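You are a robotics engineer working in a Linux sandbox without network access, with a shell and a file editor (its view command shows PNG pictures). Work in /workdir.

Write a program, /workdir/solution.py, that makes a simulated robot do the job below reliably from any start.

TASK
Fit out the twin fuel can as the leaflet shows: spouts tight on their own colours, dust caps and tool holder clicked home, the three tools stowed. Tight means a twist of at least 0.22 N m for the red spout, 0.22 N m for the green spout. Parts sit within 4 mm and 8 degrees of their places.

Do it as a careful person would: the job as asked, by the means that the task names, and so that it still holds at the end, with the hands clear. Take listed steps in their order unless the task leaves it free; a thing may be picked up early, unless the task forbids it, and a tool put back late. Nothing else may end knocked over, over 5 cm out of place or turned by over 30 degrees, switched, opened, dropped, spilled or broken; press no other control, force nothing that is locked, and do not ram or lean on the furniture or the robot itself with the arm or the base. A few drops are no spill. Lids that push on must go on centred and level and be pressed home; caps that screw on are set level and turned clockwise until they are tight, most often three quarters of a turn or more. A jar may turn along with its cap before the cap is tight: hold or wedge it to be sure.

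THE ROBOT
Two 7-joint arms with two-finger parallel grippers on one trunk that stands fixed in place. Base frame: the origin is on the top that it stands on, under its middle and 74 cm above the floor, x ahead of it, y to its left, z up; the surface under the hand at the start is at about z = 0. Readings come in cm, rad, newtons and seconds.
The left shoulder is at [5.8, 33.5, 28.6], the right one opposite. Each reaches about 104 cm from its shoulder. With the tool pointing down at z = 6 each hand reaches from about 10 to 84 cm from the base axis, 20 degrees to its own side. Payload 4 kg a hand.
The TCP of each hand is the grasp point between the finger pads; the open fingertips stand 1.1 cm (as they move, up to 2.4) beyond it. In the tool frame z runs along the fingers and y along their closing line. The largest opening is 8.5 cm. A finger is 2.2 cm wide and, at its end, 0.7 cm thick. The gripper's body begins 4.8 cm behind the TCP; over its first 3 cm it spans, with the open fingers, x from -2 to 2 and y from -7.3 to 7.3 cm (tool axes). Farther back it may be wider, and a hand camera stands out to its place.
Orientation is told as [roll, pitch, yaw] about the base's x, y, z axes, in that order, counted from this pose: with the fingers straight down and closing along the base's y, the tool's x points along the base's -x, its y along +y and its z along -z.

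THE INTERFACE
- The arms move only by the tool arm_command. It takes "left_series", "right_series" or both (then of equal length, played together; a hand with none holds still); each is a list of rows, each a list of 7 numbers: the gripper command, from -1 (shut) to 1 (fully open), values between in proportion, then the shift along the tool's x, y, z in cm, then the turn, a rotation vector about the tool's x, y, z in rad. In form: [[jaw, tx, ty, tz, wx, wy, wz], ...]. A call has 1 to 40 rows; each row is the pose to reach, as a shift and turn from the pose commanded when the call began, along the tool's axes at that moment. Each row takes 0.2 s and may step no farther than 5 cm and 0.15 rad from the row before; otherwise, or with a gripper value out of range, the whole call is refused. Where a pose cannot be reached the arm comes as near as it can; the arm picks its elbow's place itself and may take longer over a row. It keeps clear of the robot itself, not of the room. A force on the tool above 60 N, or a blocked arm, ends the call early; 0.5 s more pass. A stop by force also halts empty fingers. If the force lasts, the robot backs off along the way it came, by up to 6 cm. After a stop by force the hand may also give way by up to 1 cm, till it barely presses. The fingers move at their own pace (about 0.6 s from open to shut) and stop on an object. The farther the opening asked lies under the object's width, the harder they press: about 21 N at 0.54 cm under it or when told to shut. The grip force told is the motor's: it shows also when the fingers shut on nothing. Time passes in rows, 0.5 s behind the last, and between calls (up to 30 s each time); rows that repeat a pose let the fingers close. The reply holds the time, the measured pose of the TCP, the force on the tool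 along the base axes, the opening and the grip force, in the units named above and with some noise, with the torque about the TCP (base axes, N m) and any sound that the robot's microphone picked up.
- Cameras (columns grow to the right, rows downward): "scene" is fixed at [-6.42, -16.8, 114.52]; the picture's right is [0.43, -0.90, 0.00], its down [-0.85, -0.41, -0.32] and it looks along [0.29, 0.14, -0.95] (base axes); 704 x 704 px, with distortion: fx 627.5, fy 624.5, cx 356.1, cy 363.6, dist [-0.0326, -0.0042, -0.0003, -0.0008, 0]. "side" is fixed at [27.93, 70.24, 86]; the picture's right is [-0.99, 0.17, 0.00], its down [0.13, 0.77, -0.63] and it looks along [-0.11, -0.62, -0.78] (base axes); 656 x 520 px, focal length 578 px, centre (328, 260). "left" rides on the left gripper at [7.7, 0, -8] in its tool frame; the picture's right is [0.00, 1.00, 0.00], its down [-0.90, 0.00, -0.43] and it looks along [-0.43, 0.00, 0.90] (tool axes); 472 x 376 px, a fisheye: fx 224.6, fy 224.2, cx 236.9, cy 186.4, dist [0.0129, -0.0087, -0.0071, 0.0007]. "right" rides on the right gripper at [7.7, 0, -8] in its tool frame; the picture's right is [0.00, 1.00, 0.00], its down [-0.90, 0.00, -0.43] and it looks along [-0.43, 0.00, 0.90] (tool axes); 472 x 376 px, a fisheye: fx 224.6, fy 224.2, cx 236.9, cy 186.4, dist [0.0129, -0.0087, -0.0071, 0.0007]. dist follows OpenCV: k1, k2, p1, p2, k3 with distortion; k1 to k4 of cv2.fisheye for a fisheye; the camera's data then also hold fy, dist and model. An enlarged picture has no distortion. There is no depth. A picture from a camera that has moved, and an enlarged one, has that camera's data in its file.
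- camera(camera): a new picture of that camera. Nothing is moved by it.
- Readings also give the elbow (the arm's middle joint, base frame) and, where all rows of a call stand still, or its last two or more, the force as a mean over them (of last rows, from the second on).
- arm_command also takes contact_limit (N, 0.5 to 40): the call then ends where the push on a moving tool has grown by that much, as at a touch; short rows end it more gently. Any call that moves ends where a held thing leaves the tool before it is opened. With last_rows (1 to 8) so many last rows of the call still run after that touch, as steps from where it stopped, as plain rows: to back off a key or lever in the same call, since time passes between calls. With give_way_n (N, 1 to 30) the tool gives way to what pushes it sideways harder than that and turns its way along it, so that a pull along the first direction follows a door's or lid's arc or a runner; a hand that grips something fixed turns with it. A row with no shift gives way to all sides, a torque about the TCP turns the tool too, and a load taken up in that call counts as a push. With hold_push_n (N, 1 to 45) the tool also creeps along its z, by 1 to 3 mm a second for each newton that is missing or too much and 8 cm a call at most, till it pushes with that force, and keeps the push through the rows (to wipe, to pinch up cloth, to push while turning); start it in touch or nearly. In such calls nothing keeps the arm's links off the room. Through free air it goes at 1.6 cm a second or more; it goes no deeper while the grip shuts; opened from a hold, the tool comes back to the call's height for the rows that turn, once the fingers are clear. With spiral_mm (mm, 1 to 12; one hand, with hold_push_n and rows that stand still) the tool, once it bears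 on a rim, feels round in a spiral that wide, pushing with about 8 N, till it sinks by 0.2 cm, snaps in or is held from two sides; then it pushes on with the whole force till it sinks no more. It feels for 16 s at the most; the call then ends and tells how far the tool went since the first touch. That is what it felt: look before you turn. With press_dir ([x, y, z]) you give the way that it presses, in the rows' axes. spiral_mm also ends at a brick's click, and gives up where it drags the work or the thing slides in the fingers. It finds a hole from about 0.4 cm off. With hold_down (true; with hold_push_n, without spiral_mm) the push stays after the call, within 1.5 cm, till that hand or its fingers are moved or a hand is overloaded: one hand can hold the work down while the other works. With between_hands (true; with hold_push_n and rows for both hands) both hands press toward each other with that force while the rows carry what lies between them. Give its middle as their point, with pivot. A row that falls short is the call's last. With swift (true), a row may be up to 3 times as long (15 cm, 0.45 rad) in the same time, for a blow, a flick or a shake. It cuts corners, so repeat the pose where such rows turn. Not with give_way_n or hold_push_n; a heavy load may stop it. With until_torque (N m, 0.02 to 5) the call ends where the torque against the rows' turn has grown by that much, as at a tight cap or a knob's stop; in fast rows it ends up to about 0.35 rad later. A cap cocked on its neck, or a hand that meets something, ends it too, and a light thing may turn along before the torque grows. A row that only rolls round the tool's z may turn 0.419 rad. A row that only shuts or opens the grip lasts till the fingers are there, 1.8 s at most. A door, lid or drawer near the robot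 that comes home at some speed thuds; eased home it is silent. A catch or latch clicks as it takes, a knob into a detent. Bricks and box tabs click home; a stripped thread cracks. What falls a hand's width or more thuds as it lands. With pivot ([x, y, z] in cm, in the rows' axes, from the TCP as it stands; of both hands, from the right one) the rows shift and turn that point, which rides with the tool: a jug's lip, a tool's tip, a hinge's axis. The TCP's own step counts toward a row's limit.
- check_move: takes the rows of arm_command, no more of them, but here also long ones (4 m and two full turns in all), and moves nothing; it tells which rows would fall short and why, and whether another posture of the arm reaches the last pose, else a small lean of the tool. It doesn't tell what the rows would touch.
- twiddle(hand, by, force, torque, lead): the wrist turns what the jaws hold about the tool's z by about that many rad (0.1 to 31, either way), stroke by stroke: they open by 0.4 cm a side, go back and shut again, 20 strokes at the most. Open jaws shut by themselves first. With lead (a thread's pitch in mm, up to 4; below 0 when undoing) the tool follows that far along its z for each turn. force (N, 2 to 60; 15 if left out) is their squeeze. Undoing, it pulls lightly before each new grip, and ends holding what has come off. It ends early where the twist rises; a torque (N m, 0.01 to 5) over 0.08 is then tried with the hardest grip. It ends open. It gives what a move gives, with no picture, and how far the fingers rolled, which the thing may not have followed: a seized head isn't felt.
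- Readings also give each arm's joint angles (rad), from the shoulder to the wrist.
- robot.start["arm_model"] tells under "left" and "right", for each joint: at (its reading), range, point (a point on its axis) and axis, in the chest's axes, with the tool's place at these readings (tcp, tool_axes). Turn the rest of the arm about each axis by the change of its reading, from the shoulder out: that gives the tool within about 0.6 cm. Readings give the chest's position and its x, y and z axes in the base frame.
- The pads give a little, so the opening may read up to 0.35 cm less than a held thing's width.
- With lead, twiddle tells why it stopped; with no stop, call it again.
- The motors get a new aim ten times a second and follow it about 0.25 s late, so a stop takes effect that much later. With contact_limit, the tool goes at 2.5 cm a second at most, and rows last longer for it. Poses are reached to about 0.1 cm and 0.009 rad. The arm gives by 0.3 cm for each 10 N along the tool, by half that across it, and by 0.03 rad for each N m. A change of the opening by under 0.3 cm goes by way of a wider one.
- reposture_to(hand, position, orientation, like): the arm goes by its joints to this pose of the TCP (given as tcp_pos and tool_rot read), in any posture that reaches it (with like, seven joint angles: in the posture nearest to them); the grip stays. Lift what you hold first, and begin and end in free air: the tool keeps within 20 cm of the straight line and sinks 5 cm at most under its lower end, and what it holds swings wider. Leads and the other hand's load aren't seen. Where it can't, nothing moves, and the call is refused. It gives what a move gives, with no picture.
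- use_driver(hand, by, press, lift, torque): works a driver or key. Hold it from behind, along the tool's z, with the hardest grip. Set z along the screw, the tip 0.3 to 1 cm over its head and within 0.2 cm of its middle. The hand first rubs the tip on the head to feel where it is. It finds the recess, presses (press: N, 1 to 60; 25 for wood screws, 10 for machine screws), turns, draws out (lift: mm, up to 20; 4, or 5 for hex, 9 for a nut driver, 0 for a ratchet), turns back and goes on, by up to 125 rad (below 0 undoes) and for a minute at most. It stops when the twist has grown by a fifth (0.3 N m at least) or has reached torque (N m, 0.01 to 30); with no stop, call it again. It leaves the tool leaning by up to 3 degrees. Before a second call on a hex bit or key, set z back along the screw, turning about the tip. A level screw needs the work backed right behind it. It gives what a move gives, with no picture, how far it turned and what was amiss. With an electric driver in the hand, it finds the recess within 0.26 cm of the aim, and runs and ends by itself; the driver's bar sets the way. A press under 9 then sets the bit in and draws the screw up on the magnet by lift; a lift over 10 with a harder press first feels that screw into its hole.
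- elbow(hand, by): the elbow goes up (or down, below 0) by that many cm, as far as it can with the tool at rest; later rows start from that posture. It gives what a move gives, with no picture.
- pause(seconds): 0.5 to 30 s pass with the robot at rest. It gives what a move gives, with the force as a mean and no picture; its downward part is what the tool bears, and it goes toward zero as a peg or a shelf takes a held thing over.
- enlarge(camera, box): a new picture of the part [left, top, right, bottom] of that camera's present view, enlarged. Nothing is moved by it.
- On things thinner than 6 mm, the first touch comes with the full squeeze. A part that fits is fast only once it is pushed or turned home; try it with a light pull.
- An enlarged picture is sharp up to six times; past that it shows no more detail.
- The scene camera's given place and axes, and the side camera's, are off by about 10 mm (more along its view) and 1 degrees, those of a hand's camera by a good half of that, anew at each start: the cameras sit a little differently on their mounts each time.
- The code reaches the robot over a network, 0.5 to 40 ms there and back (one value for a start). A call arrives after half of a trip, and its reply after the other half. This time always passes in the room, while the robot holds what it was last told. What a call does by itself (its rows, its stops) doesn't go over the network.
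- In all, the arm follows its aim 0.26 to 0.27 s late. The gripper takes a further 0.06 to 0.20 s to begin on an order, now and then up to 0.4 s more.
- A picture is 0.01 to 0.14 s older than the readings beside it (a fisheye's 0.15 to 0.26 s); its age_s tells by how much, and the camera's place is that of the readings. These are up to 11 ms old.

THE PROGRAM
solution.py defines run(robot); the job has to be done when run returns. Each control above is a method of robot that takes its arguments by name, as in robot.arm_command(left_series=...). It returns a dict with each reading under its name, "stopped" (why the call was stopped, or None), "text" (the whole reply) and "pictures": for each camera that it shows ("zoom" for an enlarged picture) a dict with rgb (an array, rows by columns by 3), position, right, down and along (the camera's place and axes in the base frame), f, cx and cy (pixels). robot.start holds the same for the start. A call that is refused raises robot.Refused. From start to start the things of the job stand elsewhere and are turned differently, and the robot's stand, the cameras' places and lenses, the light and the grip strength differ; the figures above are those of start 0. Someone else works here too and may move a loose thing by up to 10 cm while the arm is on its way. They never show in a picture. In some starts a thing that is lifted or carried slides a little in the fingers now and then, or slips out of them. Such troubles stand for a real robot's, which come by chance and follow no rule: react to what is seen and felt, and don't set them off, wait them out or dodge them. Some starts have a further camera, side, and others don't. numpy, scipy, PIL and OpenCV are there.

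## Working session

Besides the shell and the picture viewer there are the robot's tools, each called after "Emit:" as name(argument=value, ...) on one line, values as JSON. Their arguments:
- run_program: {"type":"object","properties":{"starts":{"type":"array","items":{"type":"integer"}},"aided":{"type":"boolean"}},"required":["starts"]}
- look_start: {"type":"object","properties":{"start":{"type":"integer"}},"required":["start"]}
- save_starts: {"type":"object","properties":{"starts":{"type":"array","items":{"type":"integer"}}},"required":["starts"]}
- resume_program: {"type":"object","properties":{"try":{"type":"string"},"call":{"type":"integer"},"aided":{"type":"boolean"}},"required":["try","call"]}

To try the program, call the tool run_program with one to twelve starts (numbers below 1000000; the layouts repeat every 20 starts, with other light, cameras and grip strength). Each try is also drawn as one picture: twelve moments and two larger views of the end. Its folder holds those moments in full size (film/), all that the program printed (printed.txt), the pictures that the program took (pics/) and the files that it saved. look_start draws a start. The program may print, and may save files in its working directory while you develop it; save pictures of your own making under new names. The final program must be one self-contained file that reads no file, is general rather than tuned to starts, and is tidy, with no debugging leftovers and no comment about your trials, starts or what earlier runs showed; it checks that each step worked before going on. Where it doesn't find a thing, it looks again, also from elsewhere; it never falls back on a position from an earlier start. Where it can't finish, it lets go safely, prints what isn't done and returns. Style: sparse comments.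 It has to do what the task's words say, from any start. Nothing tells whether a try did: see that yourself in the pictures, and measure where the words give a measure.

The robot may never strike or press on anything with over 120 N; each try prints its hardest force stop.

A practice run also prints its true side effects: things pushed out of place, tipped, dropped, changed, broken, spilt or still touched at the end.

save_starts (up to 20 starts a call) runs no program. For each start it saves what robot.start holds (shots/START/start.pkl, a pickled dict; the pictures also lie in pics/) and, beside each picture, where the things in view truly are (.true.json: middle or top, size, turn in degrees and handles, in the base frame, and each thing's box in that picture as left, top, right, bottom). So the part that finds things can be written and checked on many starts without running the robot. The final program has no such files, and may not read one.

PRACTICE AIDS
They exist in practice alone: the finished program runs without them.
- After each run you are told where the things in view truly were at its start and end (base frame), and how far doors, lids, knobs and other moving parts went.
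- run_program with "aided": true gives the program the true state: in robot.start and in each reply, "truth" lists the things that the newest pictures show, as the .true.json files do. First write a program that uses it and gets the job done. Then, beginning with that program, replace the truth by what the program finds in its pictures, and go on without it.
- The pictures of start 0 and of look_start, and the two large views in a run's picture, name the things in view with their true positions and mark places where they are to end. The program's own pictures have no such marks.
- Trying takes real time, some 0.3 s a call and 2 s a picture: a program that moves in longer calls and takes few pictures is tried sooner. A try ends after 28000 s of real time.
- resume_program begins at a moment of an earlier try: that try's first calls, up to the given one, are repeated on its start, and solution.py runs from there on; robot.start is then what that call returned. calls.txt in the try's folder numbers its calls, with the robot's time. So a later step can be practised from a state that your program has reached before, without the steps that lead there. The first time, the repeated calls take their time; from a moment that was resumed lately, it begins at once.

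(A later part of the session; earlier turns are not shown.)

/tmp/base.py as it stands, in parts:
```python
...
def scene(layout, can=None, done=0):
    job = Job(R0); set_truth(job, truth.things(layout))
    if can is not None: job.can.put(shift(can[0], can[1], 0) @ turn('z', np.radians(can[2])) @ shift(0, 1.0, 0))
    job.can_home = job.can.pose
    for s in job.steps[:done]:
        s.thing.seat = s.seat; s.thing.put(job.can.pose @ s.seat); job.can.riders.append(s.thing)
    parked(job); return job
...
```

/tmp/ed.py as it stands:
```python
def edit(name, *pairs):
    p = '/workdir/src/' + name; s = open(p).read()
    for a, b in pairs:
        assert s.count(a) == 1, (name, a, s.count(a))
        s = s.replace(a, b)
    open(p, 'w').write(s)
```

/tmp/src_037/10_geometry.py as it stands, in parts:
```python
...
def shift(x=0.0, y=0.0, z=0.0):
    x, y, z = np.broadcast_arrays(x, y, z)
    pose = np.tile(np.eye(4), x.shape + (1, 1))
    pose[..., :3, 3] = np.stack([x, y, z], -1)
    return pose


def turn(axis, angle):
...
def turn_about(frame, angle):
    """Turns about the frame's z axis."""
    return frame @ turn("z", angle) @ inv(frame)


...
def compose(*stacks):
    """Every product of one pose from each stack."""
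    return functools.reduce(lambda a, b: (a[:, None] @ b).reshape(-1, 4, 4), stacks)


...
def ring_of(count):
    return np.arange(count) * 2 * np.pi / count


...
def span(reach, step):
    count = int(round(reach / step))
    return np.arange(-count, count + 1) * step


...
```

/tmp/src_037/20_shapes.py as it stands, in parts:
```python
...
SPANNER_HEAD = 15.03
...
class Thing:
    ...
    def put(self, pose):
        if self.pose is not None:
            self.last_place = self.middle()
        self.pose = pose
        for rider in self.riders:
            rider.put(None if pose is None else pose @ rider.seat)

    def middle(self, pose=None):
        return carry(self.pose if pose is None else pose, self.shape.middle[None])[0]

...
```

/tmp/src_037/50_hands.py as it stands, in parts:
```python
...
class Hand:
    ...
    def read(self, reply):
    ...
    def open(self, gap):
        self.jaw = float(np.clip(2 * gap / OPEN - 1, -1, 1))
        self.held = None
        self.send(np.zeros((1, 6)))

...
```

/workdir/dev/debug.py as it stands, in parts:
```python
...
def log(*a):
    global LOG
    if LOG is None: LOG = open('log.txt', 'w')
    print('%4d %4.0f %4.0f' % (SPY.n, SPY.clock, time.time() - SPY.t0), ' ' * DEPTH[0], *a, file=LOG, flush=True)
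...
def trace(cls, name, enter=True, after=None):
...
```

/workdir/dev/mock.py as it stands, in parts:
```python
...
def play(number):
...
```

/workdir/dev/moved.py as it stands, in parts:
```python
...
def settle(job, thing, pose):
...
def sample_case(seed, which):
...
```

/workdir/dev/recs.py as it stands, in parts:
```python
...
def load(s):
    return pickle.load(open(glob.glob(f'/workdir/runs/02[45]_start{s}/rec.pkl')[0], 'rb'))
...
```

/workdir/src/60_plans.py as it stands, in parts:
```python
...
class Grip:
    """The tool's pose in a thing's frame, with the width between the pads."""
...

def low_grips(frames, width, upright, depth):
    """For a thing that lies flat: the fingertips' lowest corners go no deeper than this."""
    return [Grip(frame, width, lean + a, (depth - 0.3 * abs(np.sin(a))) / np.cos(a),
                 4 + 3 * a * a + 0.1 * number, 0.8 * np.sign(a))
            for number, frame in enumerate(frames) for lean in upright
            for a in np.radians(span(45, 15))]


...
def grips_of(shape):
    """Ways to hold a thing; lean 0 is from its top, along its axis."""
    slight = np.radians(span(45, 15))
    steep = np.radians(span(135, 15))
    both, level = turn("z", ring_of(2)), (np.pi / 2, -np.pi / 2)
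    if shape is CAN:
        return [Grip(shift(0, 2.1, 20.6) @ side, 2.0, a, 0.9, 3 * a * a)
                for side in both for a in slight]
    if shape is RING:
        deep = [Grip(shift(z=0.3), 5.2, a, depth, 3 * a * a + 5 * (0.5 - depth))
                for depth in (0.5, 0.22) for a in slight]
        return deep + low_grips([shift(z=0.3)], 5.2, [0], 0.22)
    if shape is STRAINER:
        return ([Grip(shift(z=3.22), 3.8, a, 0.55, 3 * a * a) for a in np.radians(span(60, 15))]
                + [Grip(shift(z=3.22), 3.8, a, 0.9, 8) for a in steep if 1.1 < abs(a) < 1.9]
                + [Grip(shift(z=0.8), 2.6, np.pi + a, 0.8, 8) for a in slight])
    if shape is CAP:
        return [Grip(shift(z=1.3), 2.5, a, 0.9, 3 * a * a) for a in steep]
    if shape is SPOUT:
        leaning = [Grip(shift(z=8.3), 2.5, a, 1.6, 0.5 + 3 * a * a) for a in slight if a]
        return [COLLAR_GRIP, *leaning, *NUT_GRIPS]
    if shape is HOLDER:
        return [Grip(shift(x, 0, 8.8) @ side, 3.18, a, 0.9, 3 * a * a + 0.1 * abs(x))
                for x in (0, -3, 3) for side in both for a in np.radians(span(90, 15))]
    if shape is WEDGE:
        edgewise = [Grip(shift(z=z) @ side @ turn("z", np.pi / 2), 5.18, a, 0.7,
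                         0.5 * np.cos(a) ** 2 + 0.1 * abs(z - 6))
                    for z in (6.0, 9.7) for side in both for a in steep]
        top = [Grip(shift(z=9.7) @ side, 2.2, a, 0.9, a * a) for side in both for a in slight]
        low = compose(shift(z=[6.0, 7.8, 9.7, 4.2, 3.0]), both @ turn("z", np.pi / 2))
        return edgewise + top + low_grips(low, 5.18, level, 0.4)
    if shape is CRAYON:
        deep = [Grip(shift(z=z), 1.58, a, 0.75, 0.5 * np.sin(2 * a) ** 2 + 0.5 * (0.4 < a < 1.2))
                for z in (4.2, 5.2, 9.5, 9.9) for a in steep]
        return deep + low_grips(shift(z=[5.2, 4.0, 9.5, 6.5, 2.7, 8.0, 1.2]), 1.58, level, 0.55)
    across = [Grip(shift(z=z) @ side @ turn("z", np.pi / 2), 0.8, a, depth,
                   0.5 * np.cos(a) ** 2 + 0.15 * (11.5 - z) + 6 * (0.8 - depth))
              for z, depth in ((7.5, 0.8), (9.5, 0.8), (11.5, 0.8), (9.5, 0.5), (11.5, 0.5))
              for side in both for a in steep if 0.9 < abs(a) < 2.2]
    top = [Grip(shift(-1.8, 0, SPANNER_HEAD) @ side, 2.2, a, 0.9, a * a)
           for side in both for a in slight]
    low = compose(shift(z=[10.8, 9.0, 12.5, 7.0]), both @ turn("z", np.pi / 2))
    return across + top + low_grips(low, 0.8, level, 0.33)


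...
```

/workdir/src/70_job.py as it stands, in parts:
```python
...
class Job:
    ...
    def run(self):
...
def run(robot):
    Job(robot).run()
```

```bash
cd /workdir; for s in 2 19; do echo == $s; grep -a "SNAP\|FORCED\|choose\|take \|lifted\|!!\|picks \|set_aside\|set_down\|pass_over\|make_room\|feel \|BUG\|END\|sits\|back_out\|feel_in" runs/038_start$s/log.txt | cut -c1-210; done
```

```text
== 2
  80  154  314  set_aside sealing ring of the red side
  97  211  371   take r [27.65 23.29  3.05] tilt 1 F[-0.16  0.05  0.19] T[ 0.05 -0.01 -0.03] gap 5.21 q7 -2.49 held [27.64 23.29  1.18] tilt 0.6 grip 32.0
 102  220  387    feel [-0.05  0.08  1.83] r [27.53 23.37 14.97] tilt 1 F[ 0.12  0.16 -0.05] T[ 0.01  0.01 -0.04] gap 5.21 q7 -2.44 held [27.43 23.35 13.14] tilt 2.5
 102  220  387   lifted r [27.53 23.37 14.97] tilt 1 F[ 0.12  0.16 -0.05] T[ 0.01  0.01 -0.04] gap 5.21 q7 -2.44 held [27.43 23.35 13.14] tilt 2.5
 102  220  387   set_down right
 109  235  410  FORCED slant 30
 119  264  444  SNAP 119 sealing ring of the red side
 119  264  448     picks 15 low 7
 119  264  450    choose left lean 30 w 5.2 open 7.2 cost 0.3
 136  293  494    take l [21.79  0.    2.52] tilt 30 F[-1.17  0.24  2.55] T[-0.05  0.01  0.  ] gap 5.11 q7 -2.59 held [22.06  0.15  0.06] tilt 0.1 grip 31.9
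 141  301  511     feel [-0.94 -0.03  2.42] l [21.84  0.02 14.52] tilt 30 F[-0.29  0.03 -0.19] T[-0.02 -0.02  0.02] gap 5.11 q7 -2.38 held [22.17  0.25 11.96] tilt 0.5
 141  301  511    lifted l [21.84  0.02 14.52] tilt 30 F[-0.29  0.03 -0.19] T[-0.02 -0.02  0.02] gap 5.11 q7 -2.38 held [22.17  0.25 11.96] tilt 0.5
 143  308  524    !! bring the sealing ring of the red side left the fingers
 143  308  524   !! install the sealing ring of the red side left the fingers
 144  309  527  SNAP 144 sealing ring of the red side
 169  376  622    picks 0 low 0
 169  376  623    picks 0 low 0
 169  376  624    picks 0 low 0
 169  376  626    picks 0 low 0
 169  376  626    make_room sealing ring of the red side
 169  376  627     picks 0 low 0
 169  376  629     picks 0 low 0
 169  376  631     picks 0 low 0
 169  376  633     picks 2 low 0
 169  376  649     picks 4 low 0
 169  376  666     picks 8 low 0
 169  376  683     picks 8 low 0
 169  376  700     picks 6 low 0
 169  376  717     picks 0 low 0
 169  376  719     picks 0 low 0
 169  376  720     picks 0 low 0
 187  432  786      take r [44.76 -0.51 22.05] tilt 15 F[-0.19  0.85  0.27] T[-0.02 -0.28 -0.07] gap 1.78 q7 1.79 held [45.16  1.41  0.  ] tilt 0.6 grip 31.8
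 201  462  835     picks 6 low 0
 201  462  836    choose left lean 0 w 5.2 open 7.2 cost 1.1
 217  492  874    take l [58.15 -9.76  2.11] tilt 0 F[ 0.1  -0.1   0.19] T[-0.01 -0.01  0.03] gap 5.16 q7 -1.91 held [58.15 -9.74 -0.03] tilt 0.2 grip 31.6
 222  500  890     feel [ 0.02 -0.09  1.95] l [58.22 -9.74 13.94] tilt 0 F[-0.01 -0.11 -0.22] T[-0.01  0.01 -0.03] gap 5.16 q7 -1.86 held [58.15 -9.67 11.99] tilt 3.1
 222  500  890    lifted l [58.22 -9.74 13.94] tilt 0 F[-0.01 -0.11 -0.22] T[-0.01  0.01 -0.03] gap 5.16 q7 -1.86 held [58.15 -9.67 11.99] tilt 3.1
 227  506  905    feel [ 0.02 -0.09  1.94] l [50.61  2.42 25.6 ] tilt 3 F[-0.14 -0.27 -0.01] T[0.01 0.03 0.  ] gap 5.16 q7 -1.53 held [50.59  2.41 23.66] tilt 1.2
 232  513  926    feel [ 0.04 -0.09  1.93] l [50.58  2.35 22.42] tilt 3 F[-0.06  0.14  0.1 ] T[-0.01 -0.02  0.01] gap 5.16 q7 -1.54 held [50.6   2.35 20.48] tilt 0.7
 252  534  979    sits True [-0.12  0.02  0.03] rot [ 0.15 -0.5   0.  ]
 252  534  979  set_aside sealing ring of the green side
 271  577 1036   take r [27.92 31.35  3.12] tilt 15 F[ 0.03 -0.11  0.18] T[ 0.03 -0.01  0.03] gap 5.18 q7 -2.26 held [27.7  31.74  1.23] tilt 0.5 grip 31.9
 276  585 1053    feel [0.01 0.02 1.99] r [27.93 31.39 15.04] tilt 15 F[-0.06 -0.04 -0.06] T[0.02 0.01 0.02] gap 5.18 q7 -2.29 held [27.67 31.82 13.11] tilt 0.4
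 276  585 1053   lifted r [27.93 31.39 15.04] tilt 15 F[-0.06 -0.04 -0.06] T[0.02 0.01 0.02] gap 5.18 q7 -2.29 held [27.67 31.82 13.11] tilt 0.4
 276  585 1053   set_down right
 283  603 1083  FORCED slant 45
 289  612 1097  SNAP 289 sealing ring of the green side
 289  612 1100     picks 16 low 4
 289  612 1102    choose right lean -45 w 5.2 open 7.2 cost 0.4
 305  634 1132    take r [18.94 -8.08  2.32] tilt 44 F[-0.25  0.2   0.02] T[ 0.03  0.04 -0.01] gap 5.2 q7 -0.60 held [18.07 -7.85 -0.02] tilt 0.5 grip 31.9
 310  642 1148     feel [1.39 0.03 1.54] r [18.98 -8.09 14.4 ] tilt 45 F[-0.04  0.01  0.  ] T[-0.01 -0.01 -0.07] gap 5.2 q7 -0.70 held [18.89 -8.1  12.33] tilt 0.9
 310  642 1148    lifted r [18.98 -8.09 14.4 ] tilt 45 F[-0.04  0.01  0.  ] T[-0.01 -0.01 -0.07] gap 5.2 q7 -0.70 held [18.89 -8.1  12.33] tilt 0.9
 315  652 1167    feel [ 0.99 -0.04  2.18] r [32.19  4.13 25.93] tilt 45 F[-0.2   0.25  0.31] T[-0.03  0.02  0.03] gap 5.2 q7 1.04 held [33.03  4.04 23.69] tilt 0.4
 320  660 1191    feel [ 0.98 -0.05  2.22] r [31.46  4.12 22.75] tilt 44 F[0.17 0.08 0.  ] T[ 0.   -0.03  0.02] gap 5.2 q7 0.95 held [32.31  4.03 20.48] tilt 0.4
 339  683 1249    sits True [-0.09  0.06 -0.1 ] rot [ 0.18  0.72 -0.  ]
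 339  683 1249  SNAP 339 tool holder
 345  698 1276    choose right lean 0 w 3.18 open 5.18 cost 0.1
 360  723 1306    take r [ 46.1  -29.6   10.61] tilt 0 F[-0.07  0.06  0.16] T[0.   0.01 0.03] gap 3.21 q7 0.98 held [ 46.05 -29.59   0.34] tilt 0.3 grip 31.9
 366  731 1324     feel [-0.08 -0.08 10.25] r [ 46.   -29.6   22.57] tilt 0 F[-0.11 -0.04 -0.7 ] T[-0.03  0.01  0.  ] gap 3.21 q7 1.13 held [ 45.94 -29.62  12.32] tilt 0.1
 366  731 1324    lifted r [ 46.   -29.6   22.57] tilt 0 F[-0.11 -0.04 -0.7 ] T[-0.03  0.01  0.  ] gap 3.21 q7 1.13 held [ 45.94 -29.62  12.32] tilt 0.1
 372  743 1350    feel [-0.09  0.07 10.25] r [42.41 12.68 30.05] tilt 0 F[-0.15  0.21 -1.01] T[-0.01 -0.03  0.03] gap 3.21 q7 -1.15 held [42.29 12.6  19.8 ] tilt 0.6
 378  750 1371    feel [-0.12  0.05 10.59] r [42.46 12.76 26.88] tilt 1 F[ 0.1  -0.2  -0.88] T[0.01 0.   0.01] gap 3.21 q7 -1.16 held [42.31 12.87 16.29] tilt 0.8
 403  781 1442    sits True [-0.04 -0.06 -0.12] rot [ 0.05  0.46 -0.11]
 403  781 1442  set_aside wedge
 426  823 1503   take r [ 29.5  -34.19   3.35] tilt 21 F[-0.05 -0.07  1.92] T[ 0.12 -0.01  0.04] gap 5.18 q7 -0.52 held [ 34.85 -34.39   1.39] tilt 83.8 grip 31.5
 432  832 1520    feel [ 5.79  0.02 -0.13] r [ 29.52 -34.17  15.45] tilt 21 F[ 0.17  0.07 -0.52] T[ 0.03 -0.05 -0.02] gap 5.18 q7 -0.34 held [ 34.97 -34.4   13.5 ] tilt 84.1
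 432  832 1520   lifted r [ 29.52 -34.17  15.45] tilt 21 F[ 0.17  0.07 -0.52] T[ 0.03 -0.05 -0.02] gap 5.18 q7 -0.34 held [ 34.97 -34.4   13.5 ] tilt 84.1
 432  832 1520   set_down right
 444  851 1550  FORCED slant 15
 444  851 1550  SNAP 444 wedge
 450  859 1571     picks 196 low 114
 450  859 1575    choose right lean -105 w 5.18 open 7.18 cost 0.2
 465  890 1613    take r [17.99 -8.44  2.78] tilt 21 F[-0.18 -0.06  0.34] T[ 0.    0.01 -0.02] gap 5.2 q7 0.16 held [17.95 -2.45  0.17] tilt 83.7 grip 31.6
 471  898 1629     feel [ 6.51 -0.02  0.25] r [18.03 -8.55 14.79] tilt 22 F[ 0.01 -0.13 -0.6 ] T[ 0.01  0.02 -0.01] gap 5.2 q7 0.22 held [17.97 -2.59 12.15] tilt 83.1
 471  898 1629    lifted r [18.03 -8.55 14.79] tilt 22 F[ 0.01 -0.13 -0.6 ] T[ 0.01  0.02 -0.01] gap 5.2 q7 0.22 held [17.97 -2.59 12.15] tilt 83.1
 471  898 1629   pass_over right wedge
 480  915 1664    feel [6.5  0.1  0.28] r [46.1  -4.06 41.27] tilt 73 F[ 0.    0.07 -0.59] T[-0.02  0.01  0.01] gap 5.2 q7 -0.43 held [49.34 -5.41 35.79] tilt 43.1
 488  924 1679    take l [43.91 -0.08 43.93] tilt 43 F[ 0.02 -0.01  0.08] T[-0.02 -0.01  0.05] gap 2.22 q7 -0.61 held [49.34 -5.45 35.81] tilt 43.1 grip 32.3
 494  928 1690    feel [ 0.1   0.02 11.15] l [43.9  -0.08 43.91] tilt 43 F[0.06 0.22 0.11] T[0.01 0.02 0.02] gap 2.22 q7 -0.61 held [49.37 -5.44 35.8 ] tilt 43.6
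 502  943 1721    feel [ 0.11 -0.04 11.12] l [42.43 12.81 34.03] tilt 1 F[ 0.18 -0.03 -0.7 ] T[-0.02  0.03  0.  ] gap 2.22 q7 -0.68 held [42.37 12.91 22.91] tilt 0.2
 508  952 1744    feel [ 0.13 -0.07 11.12] l [42.35 12.73 30.7 ] tilt 1 F[ 0.01 -0.1  -0.66] T[-0.02 -0.01 -0.01] gap 2.22 q7 -0.71 held [42.31 12.96 19.58] tilt 0.7
 527  995 1841    sits True [ 0.01  0.02 -0.01] rot [ 0.25  0.35 -0.39]
 527  995 1841  set_aside crayon
 554 1058 1926   take l [ 29.3  -27.71   3.62] tilt 0 F[ 0.06  0.07 -0.09] T[0.03 0.   0.01] gap 1.52 q7 -1.36 held [ 24.04 -27.53   1.98] tilt 89.9 grip 31.6
 560 1066 1943    feel [-5.23 -0.04  1.59] l [ 29.4  -27.73  15.61] tilt 0 F[-0.19  0.18 -0.13] T[0.01 0.02 0.01] gap 1.52 q7 -1.31 held [ 24.18 -27.52  13.98] tilt 89.9
 560 1066 1943   lifted l [ 29.4  -27.73  15.61] tilt 0 F[-0.19  0.18 -0.13] T[0.01 0.02 0.01] gap 1.52 q7 -1.31 held [ 24.18 -27.52  13.98] tilt 89.9
 560 1066 1943   set_down left
 567 1082 1966  FORCED slant 30
 567 1082 1966  SNAP 567 crayon
 577 1108 2012     picks 129 low 45
 577 1108 2022    choose left lean 60 w 1.58 open 3.58 cost 0.4
 598 1167 2091    take l [17.97 -4.25  2.87] tilt 30 F[ 0.27 -0.15 -0.01] T[-0.01  0.    0.03] gap 1.54 q7 -0.38 held [15.2   0.52  0.76] tilt 89.9 grip 31.8
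 604 1175 2109     feel [-3.71  0.07  4.51] l [17.9  -4.24 14.82] tilt 30 F[ 0.01 -0.06 -0.29] T[-0.01  0.   -0.02] gap 1.51 q7 -0.37 held [15.1   0.46 12.76] tilt 90.1
 604 1175 2109    lifted l [17.9  -4.24 14.82] tilt 30 F[ 0.01 -0.06 -0.29] T[-0.01  0.   -0.02] gap 1.51 q7 -0.37 held [15.1   0.46 12.76] tilt 90.1
 604 1175 2109   pass_over left crayon
 611 1191 2147    feel [-3.62  0.12  4.52] l [38.   -6.24 37.64] tilt 17 F[ 0.06  0.02 -0.21] T[ 0.    0.02 -0.01] gap 1.51 q7 0.61 held [37.9  -4.06 32.27] tilt 44.2
 620 1201 2164    take r [ 37.92 -12.09  39.89] tilt 59 F[0.48 0.47 0.28] T[ 0.06 -0.02 -0.06] gap 1.55 q7 -1.26 held [37.99 -3.97 32.26] tilt 44.2 grip 31.7
 626 1204 2175    feel [ 2.43  0.03 10.77] r [ 37.89 -12.12  39.94] tilt 59 F[0.03 0.03 0.16] T[ 0.02 -0.02  0.03] gap 1.55 q7 -1.26 held [37.91 -4.12 32.33] tilt 44.4
 635 1227 2215    feel [ 2.49  0.   10.82] r [37.45 13.04 34.  ] tilt 14 F[ 0.41  0.19 -0.09] T[-0.04 -0.01 -0.02] gap 1.55 q7 1.75 held [37.75 13.07 22.9 ] tilt 0.6
 641 1237 2240    feel [ 2.48 -0.01 10.76] r [37.39 13.06 30.72] tilt 14 F[0.07 0.23 0.08] T[ 0.01  0.04 -0.02] gap 1.55 q7 1.72 held [37.68 13.08 19.68] tilt 0.5
 662 1267 2307    sits True [-0.01 -0.02 -0.16] rot [-0.28  0.51 -0.  ]
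 662 1267 2307  set_aside spanner
 687 1324 2374   take l [ 29.38 -21.14   3.17] tilt 3 F[-0.15 -0.24  0.21] T[ 0.01 -0.03  0.  ] gap 0.82 q7 1.72 held [ 40.83 -21.44   1.56] tilt 90.2 grip 31.5
 693 1332 2391    feel [-11.42   0.13   2.12] l [ 29.42 -21.14  15.22] tilt 3 F[-0.19  0.1  -1.15] T[-0.02 -0.05 -0.02] gap 0.82 q7 1.77 held [ 40.85 -21.33  13.17] tilt 88.5
 693 1332 2391   lifted l [ 29.42 -21.14  15.22] tilt 3 F[-0.19  0.1  -1.15] T[-0.02 -0.05 -0.02] gap 0.82 q7 1.77 held [ 40.85 -21.33  13.17] tilt 88.5
 693 1332 2391   set_down left
 701 1348 2414  FORCED slant 15
 701 1348 2414  SNAP 701 spanner
 710 1378 2459     picks 50 low 36
 710 1378 2461    choose right lean 105 w 0.8 open 2.8 cost 0.3
 715 1396 2483    !! fetch the spanner is not where it was
 715 1396 2483   !! install the spanner is not where it was
 715 1396 2483  SNAP 715 spanner
 738 1464 2590    picks 49 low 19
 738 1464 2592     picks 49 low 19
 738 1464 2594    choose left lean -75 w 0.8 open 2.8 cost 0.6
 755 1512 2657    take l [16.34 -5.87  3.21] tilt 15 F[ 0.32  0.05 -0.22] T[ 0.    0.01 -0.01] gap 0.81 q7 -2.17 held [25.48 -0.53  0.8 ] tilt 89.5 grip 31.4
 761 1520 2674     feel [ 9.62 -0.06  5.1 ] l [16.37 -5.86 15.05] tilt 15 F[ 0.16 -0.06 -1.21] T[ 0.01 -0.03  0.04] gap 0.81 q7 -2.09 held [25.43 -0.37 12.54] tilt 89.7
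 761 1520 2674    lifted l [16.37 -5.86 15.05] tilt 15 F[ 0.16 -0.06 -1.21] T[ 0.01 -0.03  0.04] gap 0.81 q7 -2.09 held [25.43 -0.37 12.54] tilt 89.7
 761 1520 2674   pass_over left spanner
 770 1544 2723    feel [9.65 0.05 4.99] l [49.95  0.7  46.61] tilt 46 F[-0.15 -0.1  -1.1 ] T[ 0.01 -0.03  0.  ] gap 0.81 q7 -0.43 held [60.5  -0.98 44.66] tilt 88.6
 780 1555 2743    take r [43.98  0.03 44.01] tilt 77 F[-0.04  0.57  0.03] T[ 0.   -0.02 -0.01] gap 2.19 q7 0.22 held [60.48 -0.91 44.52] tilt 88.1 grip 32.1
 786 1559 2756    feel [-5.71  0.06 15.49] r [43.99  0.01 43.98] tilt 77 F[ 0.13 -0.11 -0.26] T[0.05 0.07 0.  ] gap 2.19 q7 0.22 held [60.45 -0.99 44.68] tilt 88.7
 795 1576 2790    feel [-5.82  0.03 15.59] r [48.32 12.18 39.39] tilt 15 F[-0.17  0.17 -1.37] T[-0.01 -0.04 -0.02] gap 2.19 q7 -0.95 held [46.63 12.39 22.84] tilt 0.6
 801 1585 2814    feel [-5.83  0.02 15.58] r [48.35 12.07 36.15] tilt 15 F[-0.1   0.   -1.23] T[-0.01 -0.01  0.  ] gap 2.19 q7 -0.98 held [46.77 12.35 19.59] tilt 0.6
 820 1618 2886    sits False [-0.02 -0.08 -0.39] rot [0.58 0.77 0.92]
 834 1663 2946   sits True [ 0.09 -0.12 -0.1 ] rot [0.87 0.27 0.32]
 836 1674 2957  END cpu 547 MB 197
== 19
  80  159  323  set_aside sealing ring of the red side
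  95  218  381   take r [26.49 18.88  3.12] tilt 0 F[-0.15 -0.56  1.37] T[-0.03 -0.03 -0.02] gap 5.23 q7 -0.46 held [26.5  18.89  1.26] tilt 0.4 grip 41.1
 100  226  396    feel [-0.02 -0.03  2.  ] r [26.52 18.89 15.16] tilt 0 F[-0.11 -0.05  0.  ] T[-0.02 -0.01  0.01] gap 5.23 q7 -0.40 held [26.49 18.9  13.16] tilt 0.4
 100  226  396   lifted r [26.52 18.89 15.16] tilt 0 F[-0.11 -0.05  0.  ] T[-0.02 -0.01  0.01] gap 5.23 q7 -0.40 held [26.49 18.9  13.16] tilt 0.4
 100  226  396   set_down right
 109  243  419  FORCED slant 30
 119  272  457  SNAP 119 sealing ring of the red side
 119  272  461     picks 16 low 8
 119  272  463    choose left lean -30 w 5.2 open 7.2 cost 0.2
 135  296  498    take l [22.07 -0.07  2.45] tilt 29 F[-0.14  0.07  0.15] T[ 0.02 -0.01 -0.01] gap 5.19 q7 -0.20 held [22.    0.19  0.02] tilt 0.5 grip 40.9
 140  305  515     feel [0.87 0.03 2.27] l [22.05 -0.01 14.5 ] tilt 29 F[-0.01 -0.08 -0.23] T[0.01 0.01 0.01] gap 5.19 q7 -0.14 held [21.94  0.32 12.09] tilt 0.3
 140  305  515    lifted l [22.05 -0.01 14.5 ] tilt 29 F[-0.01 -0.08 -0.23] T[0.01 0.01 0.01] gap 5.19 q7 -0.14 held [21.94  0.32 12.09] tilt 0.3
 145  312  533    feel [ 1.   -0.07  2.22] l [39.05  5.14 26.08] tilt 29 F[ 0.06 -0.13 -0.33] T[ 0.01  0.01 -0.02] gap 5.07 q7 -1.31 held [38.92  4.97 23.65] tilt 1.7
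 150  320  556    feel [ 0.93 -0.09  2.33] l [38.99  4.97 22.82] tilt 30 F[-0.04  0.05  0.17] T[ 0.04 -0.03 -0.02] gap 5.07 q7 -1.24 held [38.74  4.67 20.34] tilt 0.8
 169  344  615    sits True [-0.06 -0.03 -0.04] rot [-0.51 -0.29 -0.  ]
 169  344  615  set_aside sealing ring of the green side
 185  384  669   take r [26.71 27.4   3.12] tilt 1 F[-0.07  0.04  0.18] T[ 0.   -0.02  0.02] gap 5.19 q7 -2.50 held [26.71 27.38  1.23] tilt 0.4 grip 40.3
 190  393  686    feel [-0.01  0.03  1.92] r [26.63 27.4  15.21] tilt 1 F[-0.06 -0.07  0.  ] T[0.01 0.   0.01] gap 5.19 q7 -2.45 held [26.61 27.37 13.29] tilt 1.2
 190  393  686   lifted r [26.63 27.4  15.21] tilt 1 F[-0.06 -0.07  0.  ] T[0.01 0.   0.01] gap 5.19 q7 -2.45 held [26.61 27.37 13.29] tilt 1.2
 190  393  686   set_down right
 198  410  714  FORCED slant 45
 209  439  754  SNAP 209 sealing ring of the green side
 209  439  757     picks 14 low 2
 209  439  758    choose left lean 45 w 5.2 open 7.2 cost 0.2
 225  464  792    take l [54.37  4.95  2.34] tilt 45 F[0.06 0.   0.15] T[0.01 0.02 0.01] gap 5.2 q7 2.10 held [54.14  4.12  0.05] tilt 0.9 grip 41.0
 230  473  807     feel [-1.03  0.02  2.33] l [54.33  4.99 14.35] tilt 45 F[-0.03 -0.02 -0.05] T[ 0.03  0.01 -0.01] gap 5.2 q7 1.97 held [54.06  4.11 11.98] tilt 0.5
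 230  473  807    lifted l [54.33  4.99 14.35] tilt 45 F[-0.03 -0.02 -0.05] T[ 0.03  0.01 -0.01] gap 5.2 q7 1.97 held [54.06  4.11 11.98] tilt 0.5
 235  479  820    feel [-1.    0.02  2.35] l [ 42.71 -12.32  26.02] tilt 45 F[-0.03  0.07 -0.06] T[0.01 0.   0.01] gap 5.2 q7 1.61 held [ 42.37 -13.23  23.66] tilt 0.7
 240  484  835    feel [-1.01  0.04  2.34] l [ 42.87 -12.43  22.74] tilt 44 F[ 0.07  0.   -0.01] T[0.04 0.02 0.01] gap 5.2 q7 1.65 held [ 42.53 -13.28  20.37] tilt 0.2
 259  503  881    sits True [-0.   -0.02  0.16] rot [ 1.25 -2.96 -0.  ]
 259  503  881  SNAP 259 tool holder
 268  527  920    choose right lean 0 w 3.18 open 5.18 cost 0.1
 285  553  954    take r [ 44.09 -39.6   10.63] tilt 0 F[0.26 0.26 0.42] T[ 0.03 -0.01  0.03] gap 3.2 q7 -0.99 held [ 44.   -39.52   0.41] tilt 0.3 grip 40.7
 291  562  972     feel [-0.01  0.02 10.29] r [ 44.14 -39.65  22.62] tilt 0 F[ 0.2  -0.06 -0.95] T[ 0.    0.01 -0.01] gap 3.2 q7 -0.99 held [ 44.08 -39.61  12.33] tilt 0.2
 291  562  972    lifted r [ 44.14 -39.65  22.62] tilt 0 F[ 0.2  -0.06 -0.95] T[ 0.    0.01 -0.01] gap 3.2 q7 -0.99 held [ 44.08 -39.61  12.33] tilt 0.2
 297  570  989    feel [-0.05 -0.06 10.28] r [31.3  -6.27 30.04] tilt 0 F[-0.03 -0.06 -0.91] T[-0.03 -0.03  0.  ] gap 3.2 q7 -2.18 held [31.37 -6.13 19.76] tilt 0.5
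 303  576 1009    feel [ 0.03 -0.09 10.3 ] r [31.3  -6.08 26.66] tilt 0 F[ 0.15  0.05 -0.54] T[ 0.01  0.   -0.03] gap 3.2 q7 -2.20 held [31.34 -6.08 16.36] tilt 0.1
 324  604 1069    sits True [ 0.18 -0.06 -0.06] rot [0.06 0.1  0.83]
 324  604 1069  set_aside wedge
 346  648 1133   take r [ 30.   -41.68   3.29] tilt 21 F[0.29 0.08 0.09] T[ 0.    0.02 -0.01] gap 5.2 q7 -0.42 held [ 35.47 -41.49   1.37] tilt 84.0 grip 40.9
 352  656 1152    feel [ 5.79  0.05 -0.2 ] r [ 29.9  -41.69  15.28] tilt 21 F[ 0.17 -0.1  -0.59] T[ 0.03  0.   -0.01] gap 5.2 q7 -0.20 held [ 35.37 -41.56  13.38] tilt 84.0
 352  656 1152   lifted r [ 29.9  -41.69  15.28] tilt 21 F[ 0.17 -0.1  -0.59] T[ 0.03  0.   -0.01] gap 5.2 q7 -0.20 held [ 35.37 -41.56  13.38] tilt 84.0
 352  656 1152   set_down right
 359  673 1179  FORCED slant 15
 359  673 1179  SNAP 359 wedge
 365  683 1201     picks 102 low 68
 365  683 1205    choose right lean -105 w 5.18 open 6.279999999999999 cost 0.9
 383  717 1244    take r [22.37 -4.6   2.8 ] tilt 21 F[ 0.   -0.08  0.08] T[-0.01  0.03  0.08] gap 5.18 q7 0.02 held [19.31  0.69  0.28] tilt 83.8 grip 40.7
 389  726 1263     feel [ 6.53 -0.01  0.29] r [22.41 -4.64 14.79] tilt 21 F[ 0.14  0.04 -0.54] T[ 0.01 -0.01 -0.01] gap 5.18 q7 0.28 held [19.4   0.55 12.21] tilt 83.7
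 389  726 1263    lifted r [22.41 -4.64 14.79] tilt 21 F[ 0.14  0.04 -0.54] T[ 0.01 -0.01 -0.01] gap 5.18 q7 0.28 held [19.4   0.55 12.21] tilt 83.7
 389  726 1263   pass_over right wedge
 397  745 1304    feel [ 6.72 -0.05  0.43] r [37.98  7.16 37.66] tilt 61 F[-0.18 -0.02 -0.53] T[-0.02  0.    0.01] gap 5.18 q7 -1.33 held [37.98  4.27 31.58] tilt 43.8
 408  757 1323    take l [37.96 12.06 39.67] tilt 44 F[0.25 0.05 0.58] T[-0.08 -0.02 -0.06] gap 2.22 q7 -0.01 held [37.92  4.23 31.61] tilt 44.2 grip 40.9
 414  761 1337    feel [-0.07 -0.04 11.25] l [37.94 12.04 39.64] tilt 44 F[-0.24  0.15  0.02] T[ 0.05 -0.02  0.  ] gap 2.22 q7 -0.01 held [37.91  4.27 31.5 ] tilt 43.6
 421  776 1365    feel [-0.08 -0.01 11.4 ] l [31.27 -5.98 34.1 ] tilt 0 F[ 0.24 -0.24  0.09] T[ 0.   -0.03 -0.02] gap 2.22 q7 0.18 held [31.18 -5.89 22.7 ] tilt 0.3
 427  783 1385    feel [-0.05  0.01 11.41] l [31.3  -6.05 30.92] tilt 0 F[ 0.16  0.29 -0.27] T[ 0.   -0.02 -0.02] gap 2.22 q7 0.14 held [31.28 -5.98 19.51] tilt 0.2
 446  810 1447    sits True [ 0.02  0.1  -0.01] rot [ 0.37  0.06 -0.07]
 446  810 1447  set_aside crayon
 469  856 1509   take r [ 29.88 -35.29   3.59] tilt 15 F[-0.14  0.1   0.27] T[0.01 0.02 0.02] gap 1.57 q7 -0.55 held [ 24.23 -35.45   1.97] tilt 90.0 grip 40.9
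 475  864 1525    feel [-5.04  0.02  3.05] r [ 29.82 -35.32  15.53] tilt 15 F[ 0.12  0.06 -0.22] T[0.02 0.   0.  ] gap 1.57 q7 -0.28 held [ 24.16 -35.5   13.89] tilt 90.1
 475  864 1525   lifted r [ 29.82 -35.32  15.53] tilt 15 F[ 0.12  0.06 -0.22] T[0.02 0.   0.  ] gap 1.57 q7 -0.28 held [ 24.16 -35.5   13.89] tilt 90.1
 475  864 1525   set_down right
 483  883 1554  FORCED slant 30
 483  883 1554  SNAP 483 crayon
 489  893 1577     picks 80 low 30
 489  893 1584    choose right lean 60 w 1.58 open 3.58 cost 0.3
 500  923 1617    take r [21.86 -3.83  2.93] tilt 29 F[ 0.02 -0.02  0.12] T[-0.01  0.01  0.04] gap 1.56 q7 0.05 held [24.56 -8.59  0.76] tilt 89.4 grip 40.6
 506  931 1633     feel [-3.71 -0.01  4.58] r [21.79 -3.83 14.95] tilt 29 F[ 0.07 -0.1  -0.18] T[-0.01 -0.01 -0.01] gap 1.56 q7 0.23 held [24.49 -8.6  12.78] tilt 89.8
 506  931 1633    lifted r [21.79 -3.83 14.95] tilt 29 F[ 0.07 -0.1  -0.18] T[-0.01 -0.01 -0.01] gap 1.56 q7 0.23 held [24.49 -8.6  12.78] tilt 89.8
 506  931 1633   pass_over right crayon
 514  945 1665    feel [-3.76  0.01  4.65] r [38.05  5.95 37.38] tilt 17 F[-0.04  0.17 -0.28] T[ 0.    0.01 -0.07] gap 1.56 q7 0.61 held [38.03  3.68 31.84] tilt 44.2
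 527  958 1686    take l [38.03 12.   39.79] tilt 59 F[ 0.25 -0.04 -0.09] T[-0.05  0.03  0.01] gap 1.52 q7 -1.27 held [37.98  3.68 31.83] tilt 44.2 grip 40.6
 533  962 1697    feel [ 2.56 -0.07 11.19] l [38.02 11.99 39.79] tilt 59 F[ 0.09  0.06 -0.02] T[0.02 0.04 0.  ] gap 1.52 q7 -1.27 held [37.9   3.69 31.86] tilt 44.1
 541  981 1731    feel [ 2.53 -0.1  11.16] l [32.08 -9.91 34.33] tilt 15 F[ 0.02 -0.44 -0.15] T[ 0.   -0.01  0.04] gap 1.52 q7 -2.69 held [ 32.07 -10.38  22.89] tilt 0.2
 547  989 1756    feel [ 2.5  -0.07 11.14] l [ 32.14 -10.05  30.91] tilt 15 F[-0.06 -0.06 -0.16] T[-0.02 -0.03 -0.02] gap 1.52 q7 -2.68 held [ 32.1  -10.47  19.5 ] tilt 0.1
 566 1016 1814    sits True [ 0.08 -0.12  0.07] rot [ 0.28 -2.11  0.  ]
 566 1016 1814  set_aside spanner
 592 1081 1898   take l [ 29.04 -28.57   3.18] tilt 1 F[-0.03 -0.07  0.01] T[-0.04 -0.08  0.  ] gap 0.81 q7 -1.42 held [ 40.53 -28.12   1.57] tilt 90.2 grip 40.3
 598 1090 1916    feel [11.74 -0.05  2.37] l [ 29.14 -28.58  15.15] tilt 1 F[ 0.16  0.07 -1.27] T[-0.02 -0.06  0.03] gap 0.81 q7 -1.38 held [ 40.88 -28.11  12.84] tilt 85.8
 598 1090 1916   lifted l [ 29.14 -28.58  15.15] tilt 1 F[ 0.16  0.07 -1.27] T[-0.02 -0.06  0.03] gap 0.81 q7 -1.38 held [ 40.88 -28.11  12.84] tilt 85.8
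 598 1090 1916   set_down left
 605 1105 1941  FORCED slant 15
 605 1105 1941  SNAP 605 spanner
 615 1135 1992     picks 70 low 66
 615 1135 1994    choose right lean 75 w 0.8 open 2.8 cost 0.4
 632 1164 2031    take r [20.34 -6.36  2.69] tilt 14 F[-0.02 -0.2   0.09] T[ 0.01 -0.02  0.04] gap 0.81 q7 -0.03 held [ 25.66 -15.45   0.21] tilt 89.1 grip 40.7
 638 1172 2049     feel [-9.35 -0.06  5.06] r [20.39 -6.35 14.72] tilt 14 F[ 0.15  0.22 -1.09] T[-0.04  0.01  0.01] gap 0.81 q7 0.29 held [ 25.51 -15.29  12.11] tilt 86.4
 638 1172 2049    lifted r [20.39 -6.35 14.72] tilt 14 F[ 0.15  0.22 -1.09] T[-0.04  0.01  0.01] gap 0.81 q7 0.29 held [ 25.51 -15.29  12.11] tilt 86.4
 638 1172 2049   pass_over right spanner
 646 1191 2086    feel [-9.67 -0.02  4.41] r [38.49  7.11 35.49] tilt 46 F[ 0.03 -0.3  -1.19] T[-0.08 -0.04 -0.01] gap 0.81 q7 1.19 held [43.78  3.02 27.23] tilt 46.5
 655 1202 2103    take l [38.15 12.43 39.71] tilt 35 F[0.27 0.55 0.59] T[-0.06  0.06 -0.12] gap 2.22 q7 -0.09 held [43.68  2.96 27.27] tilt 46.5 grip 41.0
 661 1205 2116    feel [ 5.98 -0.09 15.43] l [38.15 12.4  39.66] tilt 34 F[-0.01 -0.18 -0.13] T[ 0.06 -0.01  0.  ] gap 2.22 q7 -0.09 held [43.76  3.03 27.23] tilt 46.6
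 668 1223 2152    feel [ 5.94 -0.21 15.49] l [29.93  0.91 39.1 ] tilt 30 F[-0.02 -0.03  0.01] T[ 0.04 -0.04  0.01] gap 2.22 q7 -2.60 held [30.31 -1.79 22.74] tilt 0.5
 674 1233 2181    feel [ 5.95 -0.22 15.52] l [30.07  0.97 35.98] tilt 30 F[ 0.01  0.04 -0.21] T[ 0.02  0.02 -0.01] gap 2.22 q7 -2.54 held [30.44 -1.52 19.55] tilt 0.2
 698 1269 2253    sits True [-0.16  0.   -0.11] rot [-0.99 -0.32  0.41]
 700 1284 2266  END cpu 350 MB 197
```

```bash
cd /workdir; export OMP_NUM_THREADS=1 OPENBLAS_NUM_THREADS=1; cat > /tmp/e.py <<'E'
exec(open('/tmp/ed.py').read())
edit('60_plans.py',
('''    return [Grip(frame, width, lean + a, (depth - 0.3 * abs(np.sin(a))) / np.cos(a),
                 4 + 3 * a * a + 0.1 * number, 0.8 * np.sign(a))
            for number, frame in enumerate(frames) for lean in upright
            for a in np.radians(span(45, 15))]
''', '''    grips = []
    for slant in np.radians(span(45, 15)):
        aside = 0.35 * np.sign(slant) + 0.5 * slant
        reach = (depth - (1.1 - abs(aside)) * abs(np.sin(slant))) / np.cos(slant)
        grips += [Grip(frame, width, lean + slant, reach, 4 + 3 * slant ** 2 + 0.1 * number, aside)
                  for number, frame in enumerate(frames) for lean in upright]
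    return grips
'''),
('''5.2, [0], 0.22)''', '''5.2, [0], 0.25)'''))
E
python /tmp/e.py; python dev/build.py
cat > /tmp/mk.py <<'E'
import sys, pickle, subprocess
args = sys.argv[1:]
if args[0] == 'make':
    __name__ = 'x'; exec(open('/workdir/dev/moved.py').read()); out = {}
    for which, seed in [([0, 1], s) for s in (2035, 3084, 3116)] + [([9, 10, 11], s) for s in (17, 67, 128, 146, 246, 92)]:
        rng = np.random.default_rng(seed); k = int(rng.choice(which)); layout = int(rng.integers(20))
        job, step = sample_case(seed, which); out[seed] = layout, k, step.thing.pose
    job = scene(7, None, 9); th = job.steps[9].thing
    out[147] = 7, 9, settle(job, th, shift(5.5, 1.7) @ turn_about(shift(*th.middle()), [-0.07])[0] @ th.pose)
    print(th.middle(out[147][2])); pickle.dump(out, open('/tmp/cases.pkl', 'wb'))
else:
    __name__ = 'x'; exec(open('/workdir/dev/mock.py').read())
    cases = pickle.load(open('/tmp/cases.pkl', 'rb')); base_truth = set_truth; base_survey = Job.survey
    trace(Job, 'set_aside')
    for seed in map(int, args):
        layout, k, pose = cases[seed]
        def set_truth(job, ts): base_truth(job, ts); job.steps[k].thing.put(pose)
        def survey(self):
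            base_survey(self)
            for s in self.steps[:k]: s.thing.seat = s.seat; s.thing.put(self.can.pose @ s.seat); self.can.riders.append(s.thing)
            del self.steps[:k]
            if k < 2: del self.steps[6:]
        Job.survey = survey
        print('case', seed); play(layout)
        print(subprocess.run("grep -a 'set_aside\\|make_room\\|set_down' log.txt | cut -c1-80", shell=True, capture_output=True, text=True).stdout, end='', flush=True)
E
python /tmp/mk.py make; (timeout 500 python /tmp/mk.py 147 2035 3084 3116 92 > /tmp/mv1.txt 2>&1 &); timeout 500 python /tmp/mk.py 17 67 128 146 246 > /tmp/mv2.txt 2>&1; while pgrep -f /tmp/mk.py >/dev/null; do sleep 3; done; cat /tmp/mv1.txt /tmp/mv2.txt | grep -v "Gimbal\|^  "[a-z]
```

```text
2476 lines
[ 30.17 -29.4    1.86]
case 147
--- 7
The can is fitted out.
   calls 179 50 s
case 2035
--- 3
The can is fitted out.
   calls 358 35 s
case 3084
--- 15
The can is fitted out.
   calls 360 34 s
case 3116
--- 3
Trying again: no hand can move the sealing ring of the red side
The can is fitted out.
   calls 380 47 s
  48   48   15    set_aside spout of the red side
  63   63   18     set_down right
case 92
--- 12
The can is fitted out.
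   calls 173 114 s
  50   50    8    make_room crayon
case 17
--- 16
Trying again: no hand can move the spanner
The can is fitted out.
   calls 151 46 s
  54   54    7    make_room spanner
  89   89   31   set_down left
case 67
--- 8
Trying again: no hand can move the spanner
Trying again: the spanner or its seat is out of reach
Trying again: the spanner or its seat is out of reach
Trying again: the spanner or its seat is out of reach
Trying again: the spanner or its seat is out of reach
Trying again: the spanner or its seat is out of reach
Trying again: the spanner or its seat is out of reach
Giving up: the spanner or its seat is out of reach
Not fitted: spanner
   calls 81 213 s
  55   55    9    make_room spanner
  55   55   35     !! make_room the spanner or its seat is out of reach
  59   59   38    make_room spanner
  59   59   66     !! make_room the spanner or its seat is out of reach
  63   63   69    make_room spanner
  63   63   96     !! make_room the spanner or its seat is out of reach
  67   67   99    make_room spanner
  67   67  121     !! make_room the spanner or its seat is out of reach
  71   71  123    make_room spanner
  71   71  150     !! make_room the spanner or its seat is out of reach
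  75   75  153    make_room spanner
  75   75  181     !! make_room the spanner or its seat is out of reach
  79   79  184    make_room spanner
  79   79  213     !! make_room the spanner or its seat is out of reach
case 128
--- 13
The can is fitted out.
   calls 132 23 s
  69   69    9   set_down left
case 146
--- 16
The can is fitted out.
   calls 125 16 s
  62   62    6   set_down right
case 246
--- 5
Trying again: no hand can move the spanner
The can is fitted out.
   calls 158 51 s
  57   57    8    make_room spanner
  94   94   38   set_down left
```

```bash
cd /workdir; export OMP_NUM_THREADS=1 OPENBLAS_NUM_THREADS=1; cat > /tmp/e.py <<'E'
exec(open('/tmp/ed.py').read())
edit('60_plans.py',
('''def low_grips(frames, width, upright, depth):''', '''def low_grips(frames, width, upright, depth, cost=4.0):'''),
('''        grips += [Grip(frame, width, lean + slant, reach, 4 + 3 * slant ** 2 + 0.1 * number, aside)
                  for number, frame in enumerate(frames) for lean in upright]
''', '''        grips += [Grip(frame, width, lean + slant, reach, cost + 3 * slant ** 2 + rank / 10, aside)
                  for rank, frame in enumerate(frames) for lean in upright]
'''),
('''    low = compose(shift(z=[10.8, 9.0, 12.5, 7.0]), both @ turn("z", np.pi / 2))
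    return across + top + low_grips(low, 0.8, level, 0.33)
''', '''    shaft = low_grips(compose(shift(z=[10.8, 9.0, 12.5, 7.0]), sideways), 0.8, level, 0.33)
    head = low_grips(shift(-0.5, 0, SPANNER_HEAD) @ sideways, 5.77, level, 0.65, 7.0)
    return across + top + shaft + head
'''),
('''    both, level = turn("z", ring_of(2)), (np.pi / 2, -np.pi / 2)
''', '''    both, level = turn("z", ring_of(2)), (np.pi / 2, -np.pi / 2)
    sideways = both @ turn("z", np.pi / 2)
'''),
('''        edgewise = [Grip(shift(z=z) @ side @ turn("z", np.pi / 2), 5.18, a, 0.7,
                         0.5 * np.cos(a) ** 2 + 0.1 * abs(z - 6))
                    for z in (6.0, 9.7) for side in both for a in steep]
''', '''        edgewise = [Grip(shift(z=z) @ side, 5.18, a, 0.7, 0.5 * np.cos(a) ** 2 + 0.1 * abs(z - 6))
                    for z in (6.0, 9.7) for side in sideways for a in steep]
'''),
('''3.0]), both @ turn("z", np.pi / 2))''', '''3.0]), sideways)'''),
('''    across = [Grip(shift(z=z) @ side @ turn("z", np.pi / 2), 0.8, a, depth,''', '''    across = [Grip(shift(z=z) @ side, 0.8, a, depth,'''),
('''              for side in both for a in steep if 0.9''', '''              for side in sideways for a in steep if 0.9'''),
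)
E
python /tmp/e.py; awk 'length>100{print FILENAME": "FNR}' src/*.py; sed -n 1,78p src/60_plans.py; (timeout 300 python /tmp/mk.py 147 2035 > /tmp/mv1.txt 2>&1 &); timeout 300 python /tmp/mk.py 67 17 > /tmp/mv2.txt 2>&1; while pgrep -f /tmp/mk.py >/dev/null; do sleep 3; done; cat /tmp/mv1.txt /tmp/mv2.txt | grep -v "Gimbal\|^  "[a-z]; python dev/build.py
```

```text
# ---------------------------------------------------------------- grips

class Grip:
    """The tool's pose in a thing's frame, with the width between the pads."""

    def __init__(self, frame, width, lean, depth, cost=0.0, aside=0.0):
        self.pose = frame @ turn("y", lean) @ DOWN @ shift(aside, 0, depth - fingertip(width))
        self.width, self.lean, self.cost = width, lean, cost


COLLAR_GRIP = Grip(shift(z=8.3), 2.5, 0.0, 3.1)
PRESSES = [Grip(shift(z=0.5), 0.0, a, 0.0) for a in np.radians(span(45, 15))]
NUT_GRIPS = [Grip(shift(z=1.7), 4.9, a, 0.8, 4 + 0.5 * abs(a))
             for a in np.radians(span(135, 15)) if abs(a) > 0.7]


def low_grips(frames, width, upright, depth, cost=4.0):
    """For a thing that lies flat: the fingertips' lowest corners go no deeper than this."""
    grips = []
    for slant in np.radians(span(45, 15)):
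        aside = 0.35 * np.sign(slant) + 0.5 * slant
        reach = (depth - (1.1 - abs(aside)) * abs(np.sin(slant))) / np.cos(slant)
        grips += [Grip(frame, width, lean + slant, reach, cost + 3 * slant ** 2 + rank / 10, aside)
                  for rank, frame in enumerate(frames) for lean in upright]
    return grips


@functools.cache
def grips_of(shape):
    """Ways to hold a thing; lean 0 is from its top, along its axis."""
    slight = np.radians(span(45, 15))
    steep = np.radians(span(135, 15))
    both, level = turn("z", ring_of(2)), (np.pi / 2, -np.pi / 2)
    sideways = both @ turn("z", np.pi / 2)
    if shape is CAN:
        return [Grip(shift(0, 2.1, 20.6) @ side, 2.0, a, 0.9, 3 * a * a)
                for side in both for a in slight]
    if shape is RING:
        deep = [Grip(shift(z=0.3), 5.2, a, depth, 3 * a * a + 5 * (0.5 - depth))
                for depth in (0.5, 0.22) for a in slight]
        return deep + low_grips([shift(z=0.3)], 5.2, [0], 0.25)
    if shape is STRAINER:
        return ([Grip(shift(z=3.22), 3.8, a, 0.55, 3 * a * a) for a in np.radians(span(60, 15))]
                + [Grip(shift(z=3.22), 3.8, a, 0.9, 8) for a in steep if 1.1 < abs(a) < 1.9]
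                + [Grip(shift(z=0.8), 2.6, np.pi + a, 0.8, 8) for a in slight])
    if shape is CAP:
        return [Grip(shift(z=1.3), 2.5, a, 0.9, 3 * a * a) for a in steep]
    if shape is SPOUT:
        leaning = [Grip(shift(z=8.3), 2.5, a, 1.6, 0.5 + 3 * a * a) for a in slight if a]
        return [COLLAR_GRIP, *leaning, *NUT_GRIPS]
    if shape is HOLDER:
        return [Grip(shift(x, 0, 8.8) @ side, 3.18, a, 0.9, 3 * a * a + 0.1 * abs(x))
                for x in (0, -3, 3) for side in both for a in np.radians(span(90, 15))]
    if shape is WEDGE:
        edgewise = [Grip(shift(z=z) @ side, 5.18, a, 0.7, 0.5 * np.cos(a) ** 2 + 0.1 * abs(z - 6))
                    for z in (6.0, 9.7) for side in sideways for a in steep]
        top = [Grip(shift(z=9.7) @ side, 2.2, a, 0.9, a * a) for side in both for a in slight]
        low = compose(shift(z=[6.0, 7.8, 9.7, 4.2, 3.0]), sideways)
        return edgewise + top + low_grips(low, 5.18, level, 0.4)
    if shape is CRAYON:
        deep = [Grip(shift(z=z), 1.58, a, 0.75, 0.5 * np.sin(2 * a) ** 2 + 0.5 * (0.4 < a < 1.2))
                for z in (4.2, 5.2, 9.5, 9.9) for a in steep]
        return deep + low_grips(shift(z=[5.2, 4.0, 9.5, 6.5, 2.7, 8.0, 1.2]), 1.58, level, 0.55)
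    across = [Grip(shift(z=z) @ side, 0.8, a, depth,
                   0.5 * np.cos(a) ** 2 + 0.15 * (11.5 - z) + 6 * (0.8 - depth))
              for z, depth in ((7.5, 0.8), (9.5, 0.8), (11.5, 0.8), (9.5, 0.5), (11.5, 0.5))
              for side in sideways for a in steep if 0.9 < abs(a) < 2.2]
    top = [Grip(shift(-1.8, 0, SPANNER_HEAD) @ side, 2.2, a, 0.9, a * a)
           for side in both for a in slight]
    shaft = low_grips(compose(shift(z=[10.8, 9.0, 12.5, 7.0]), sideways), 0.8, level, 0.33)
    head = low_grips(shift(-0.5, 0, SPANNER_HEAD) @ sideways, 5.77, level, 0.65, 7.0)
    return across + top + shaft + head


def spins_of(shape, pose):
    """Turns about its own axis that leave a thing as it is, as far as a grip can use them."""
    if not shape.round:
        return pose @ turn("z", ring_of(2 if shape is WEDGE else 1))
case 147
--- 7
The can is fitted out.
   calls 179 49 s
case 2035
--- 3
The can is fitted out.
   calls 358 37 s
case 67
--- 8
The can is fitted out.
   calls 88 8 s
case 17
--- 16
Trying again: no hand can move the spanner
The can is fitted out.
   calls 157 61 s
  54   54    7    make_room spanner
  91   91   34   set_down right
2477 lines
```

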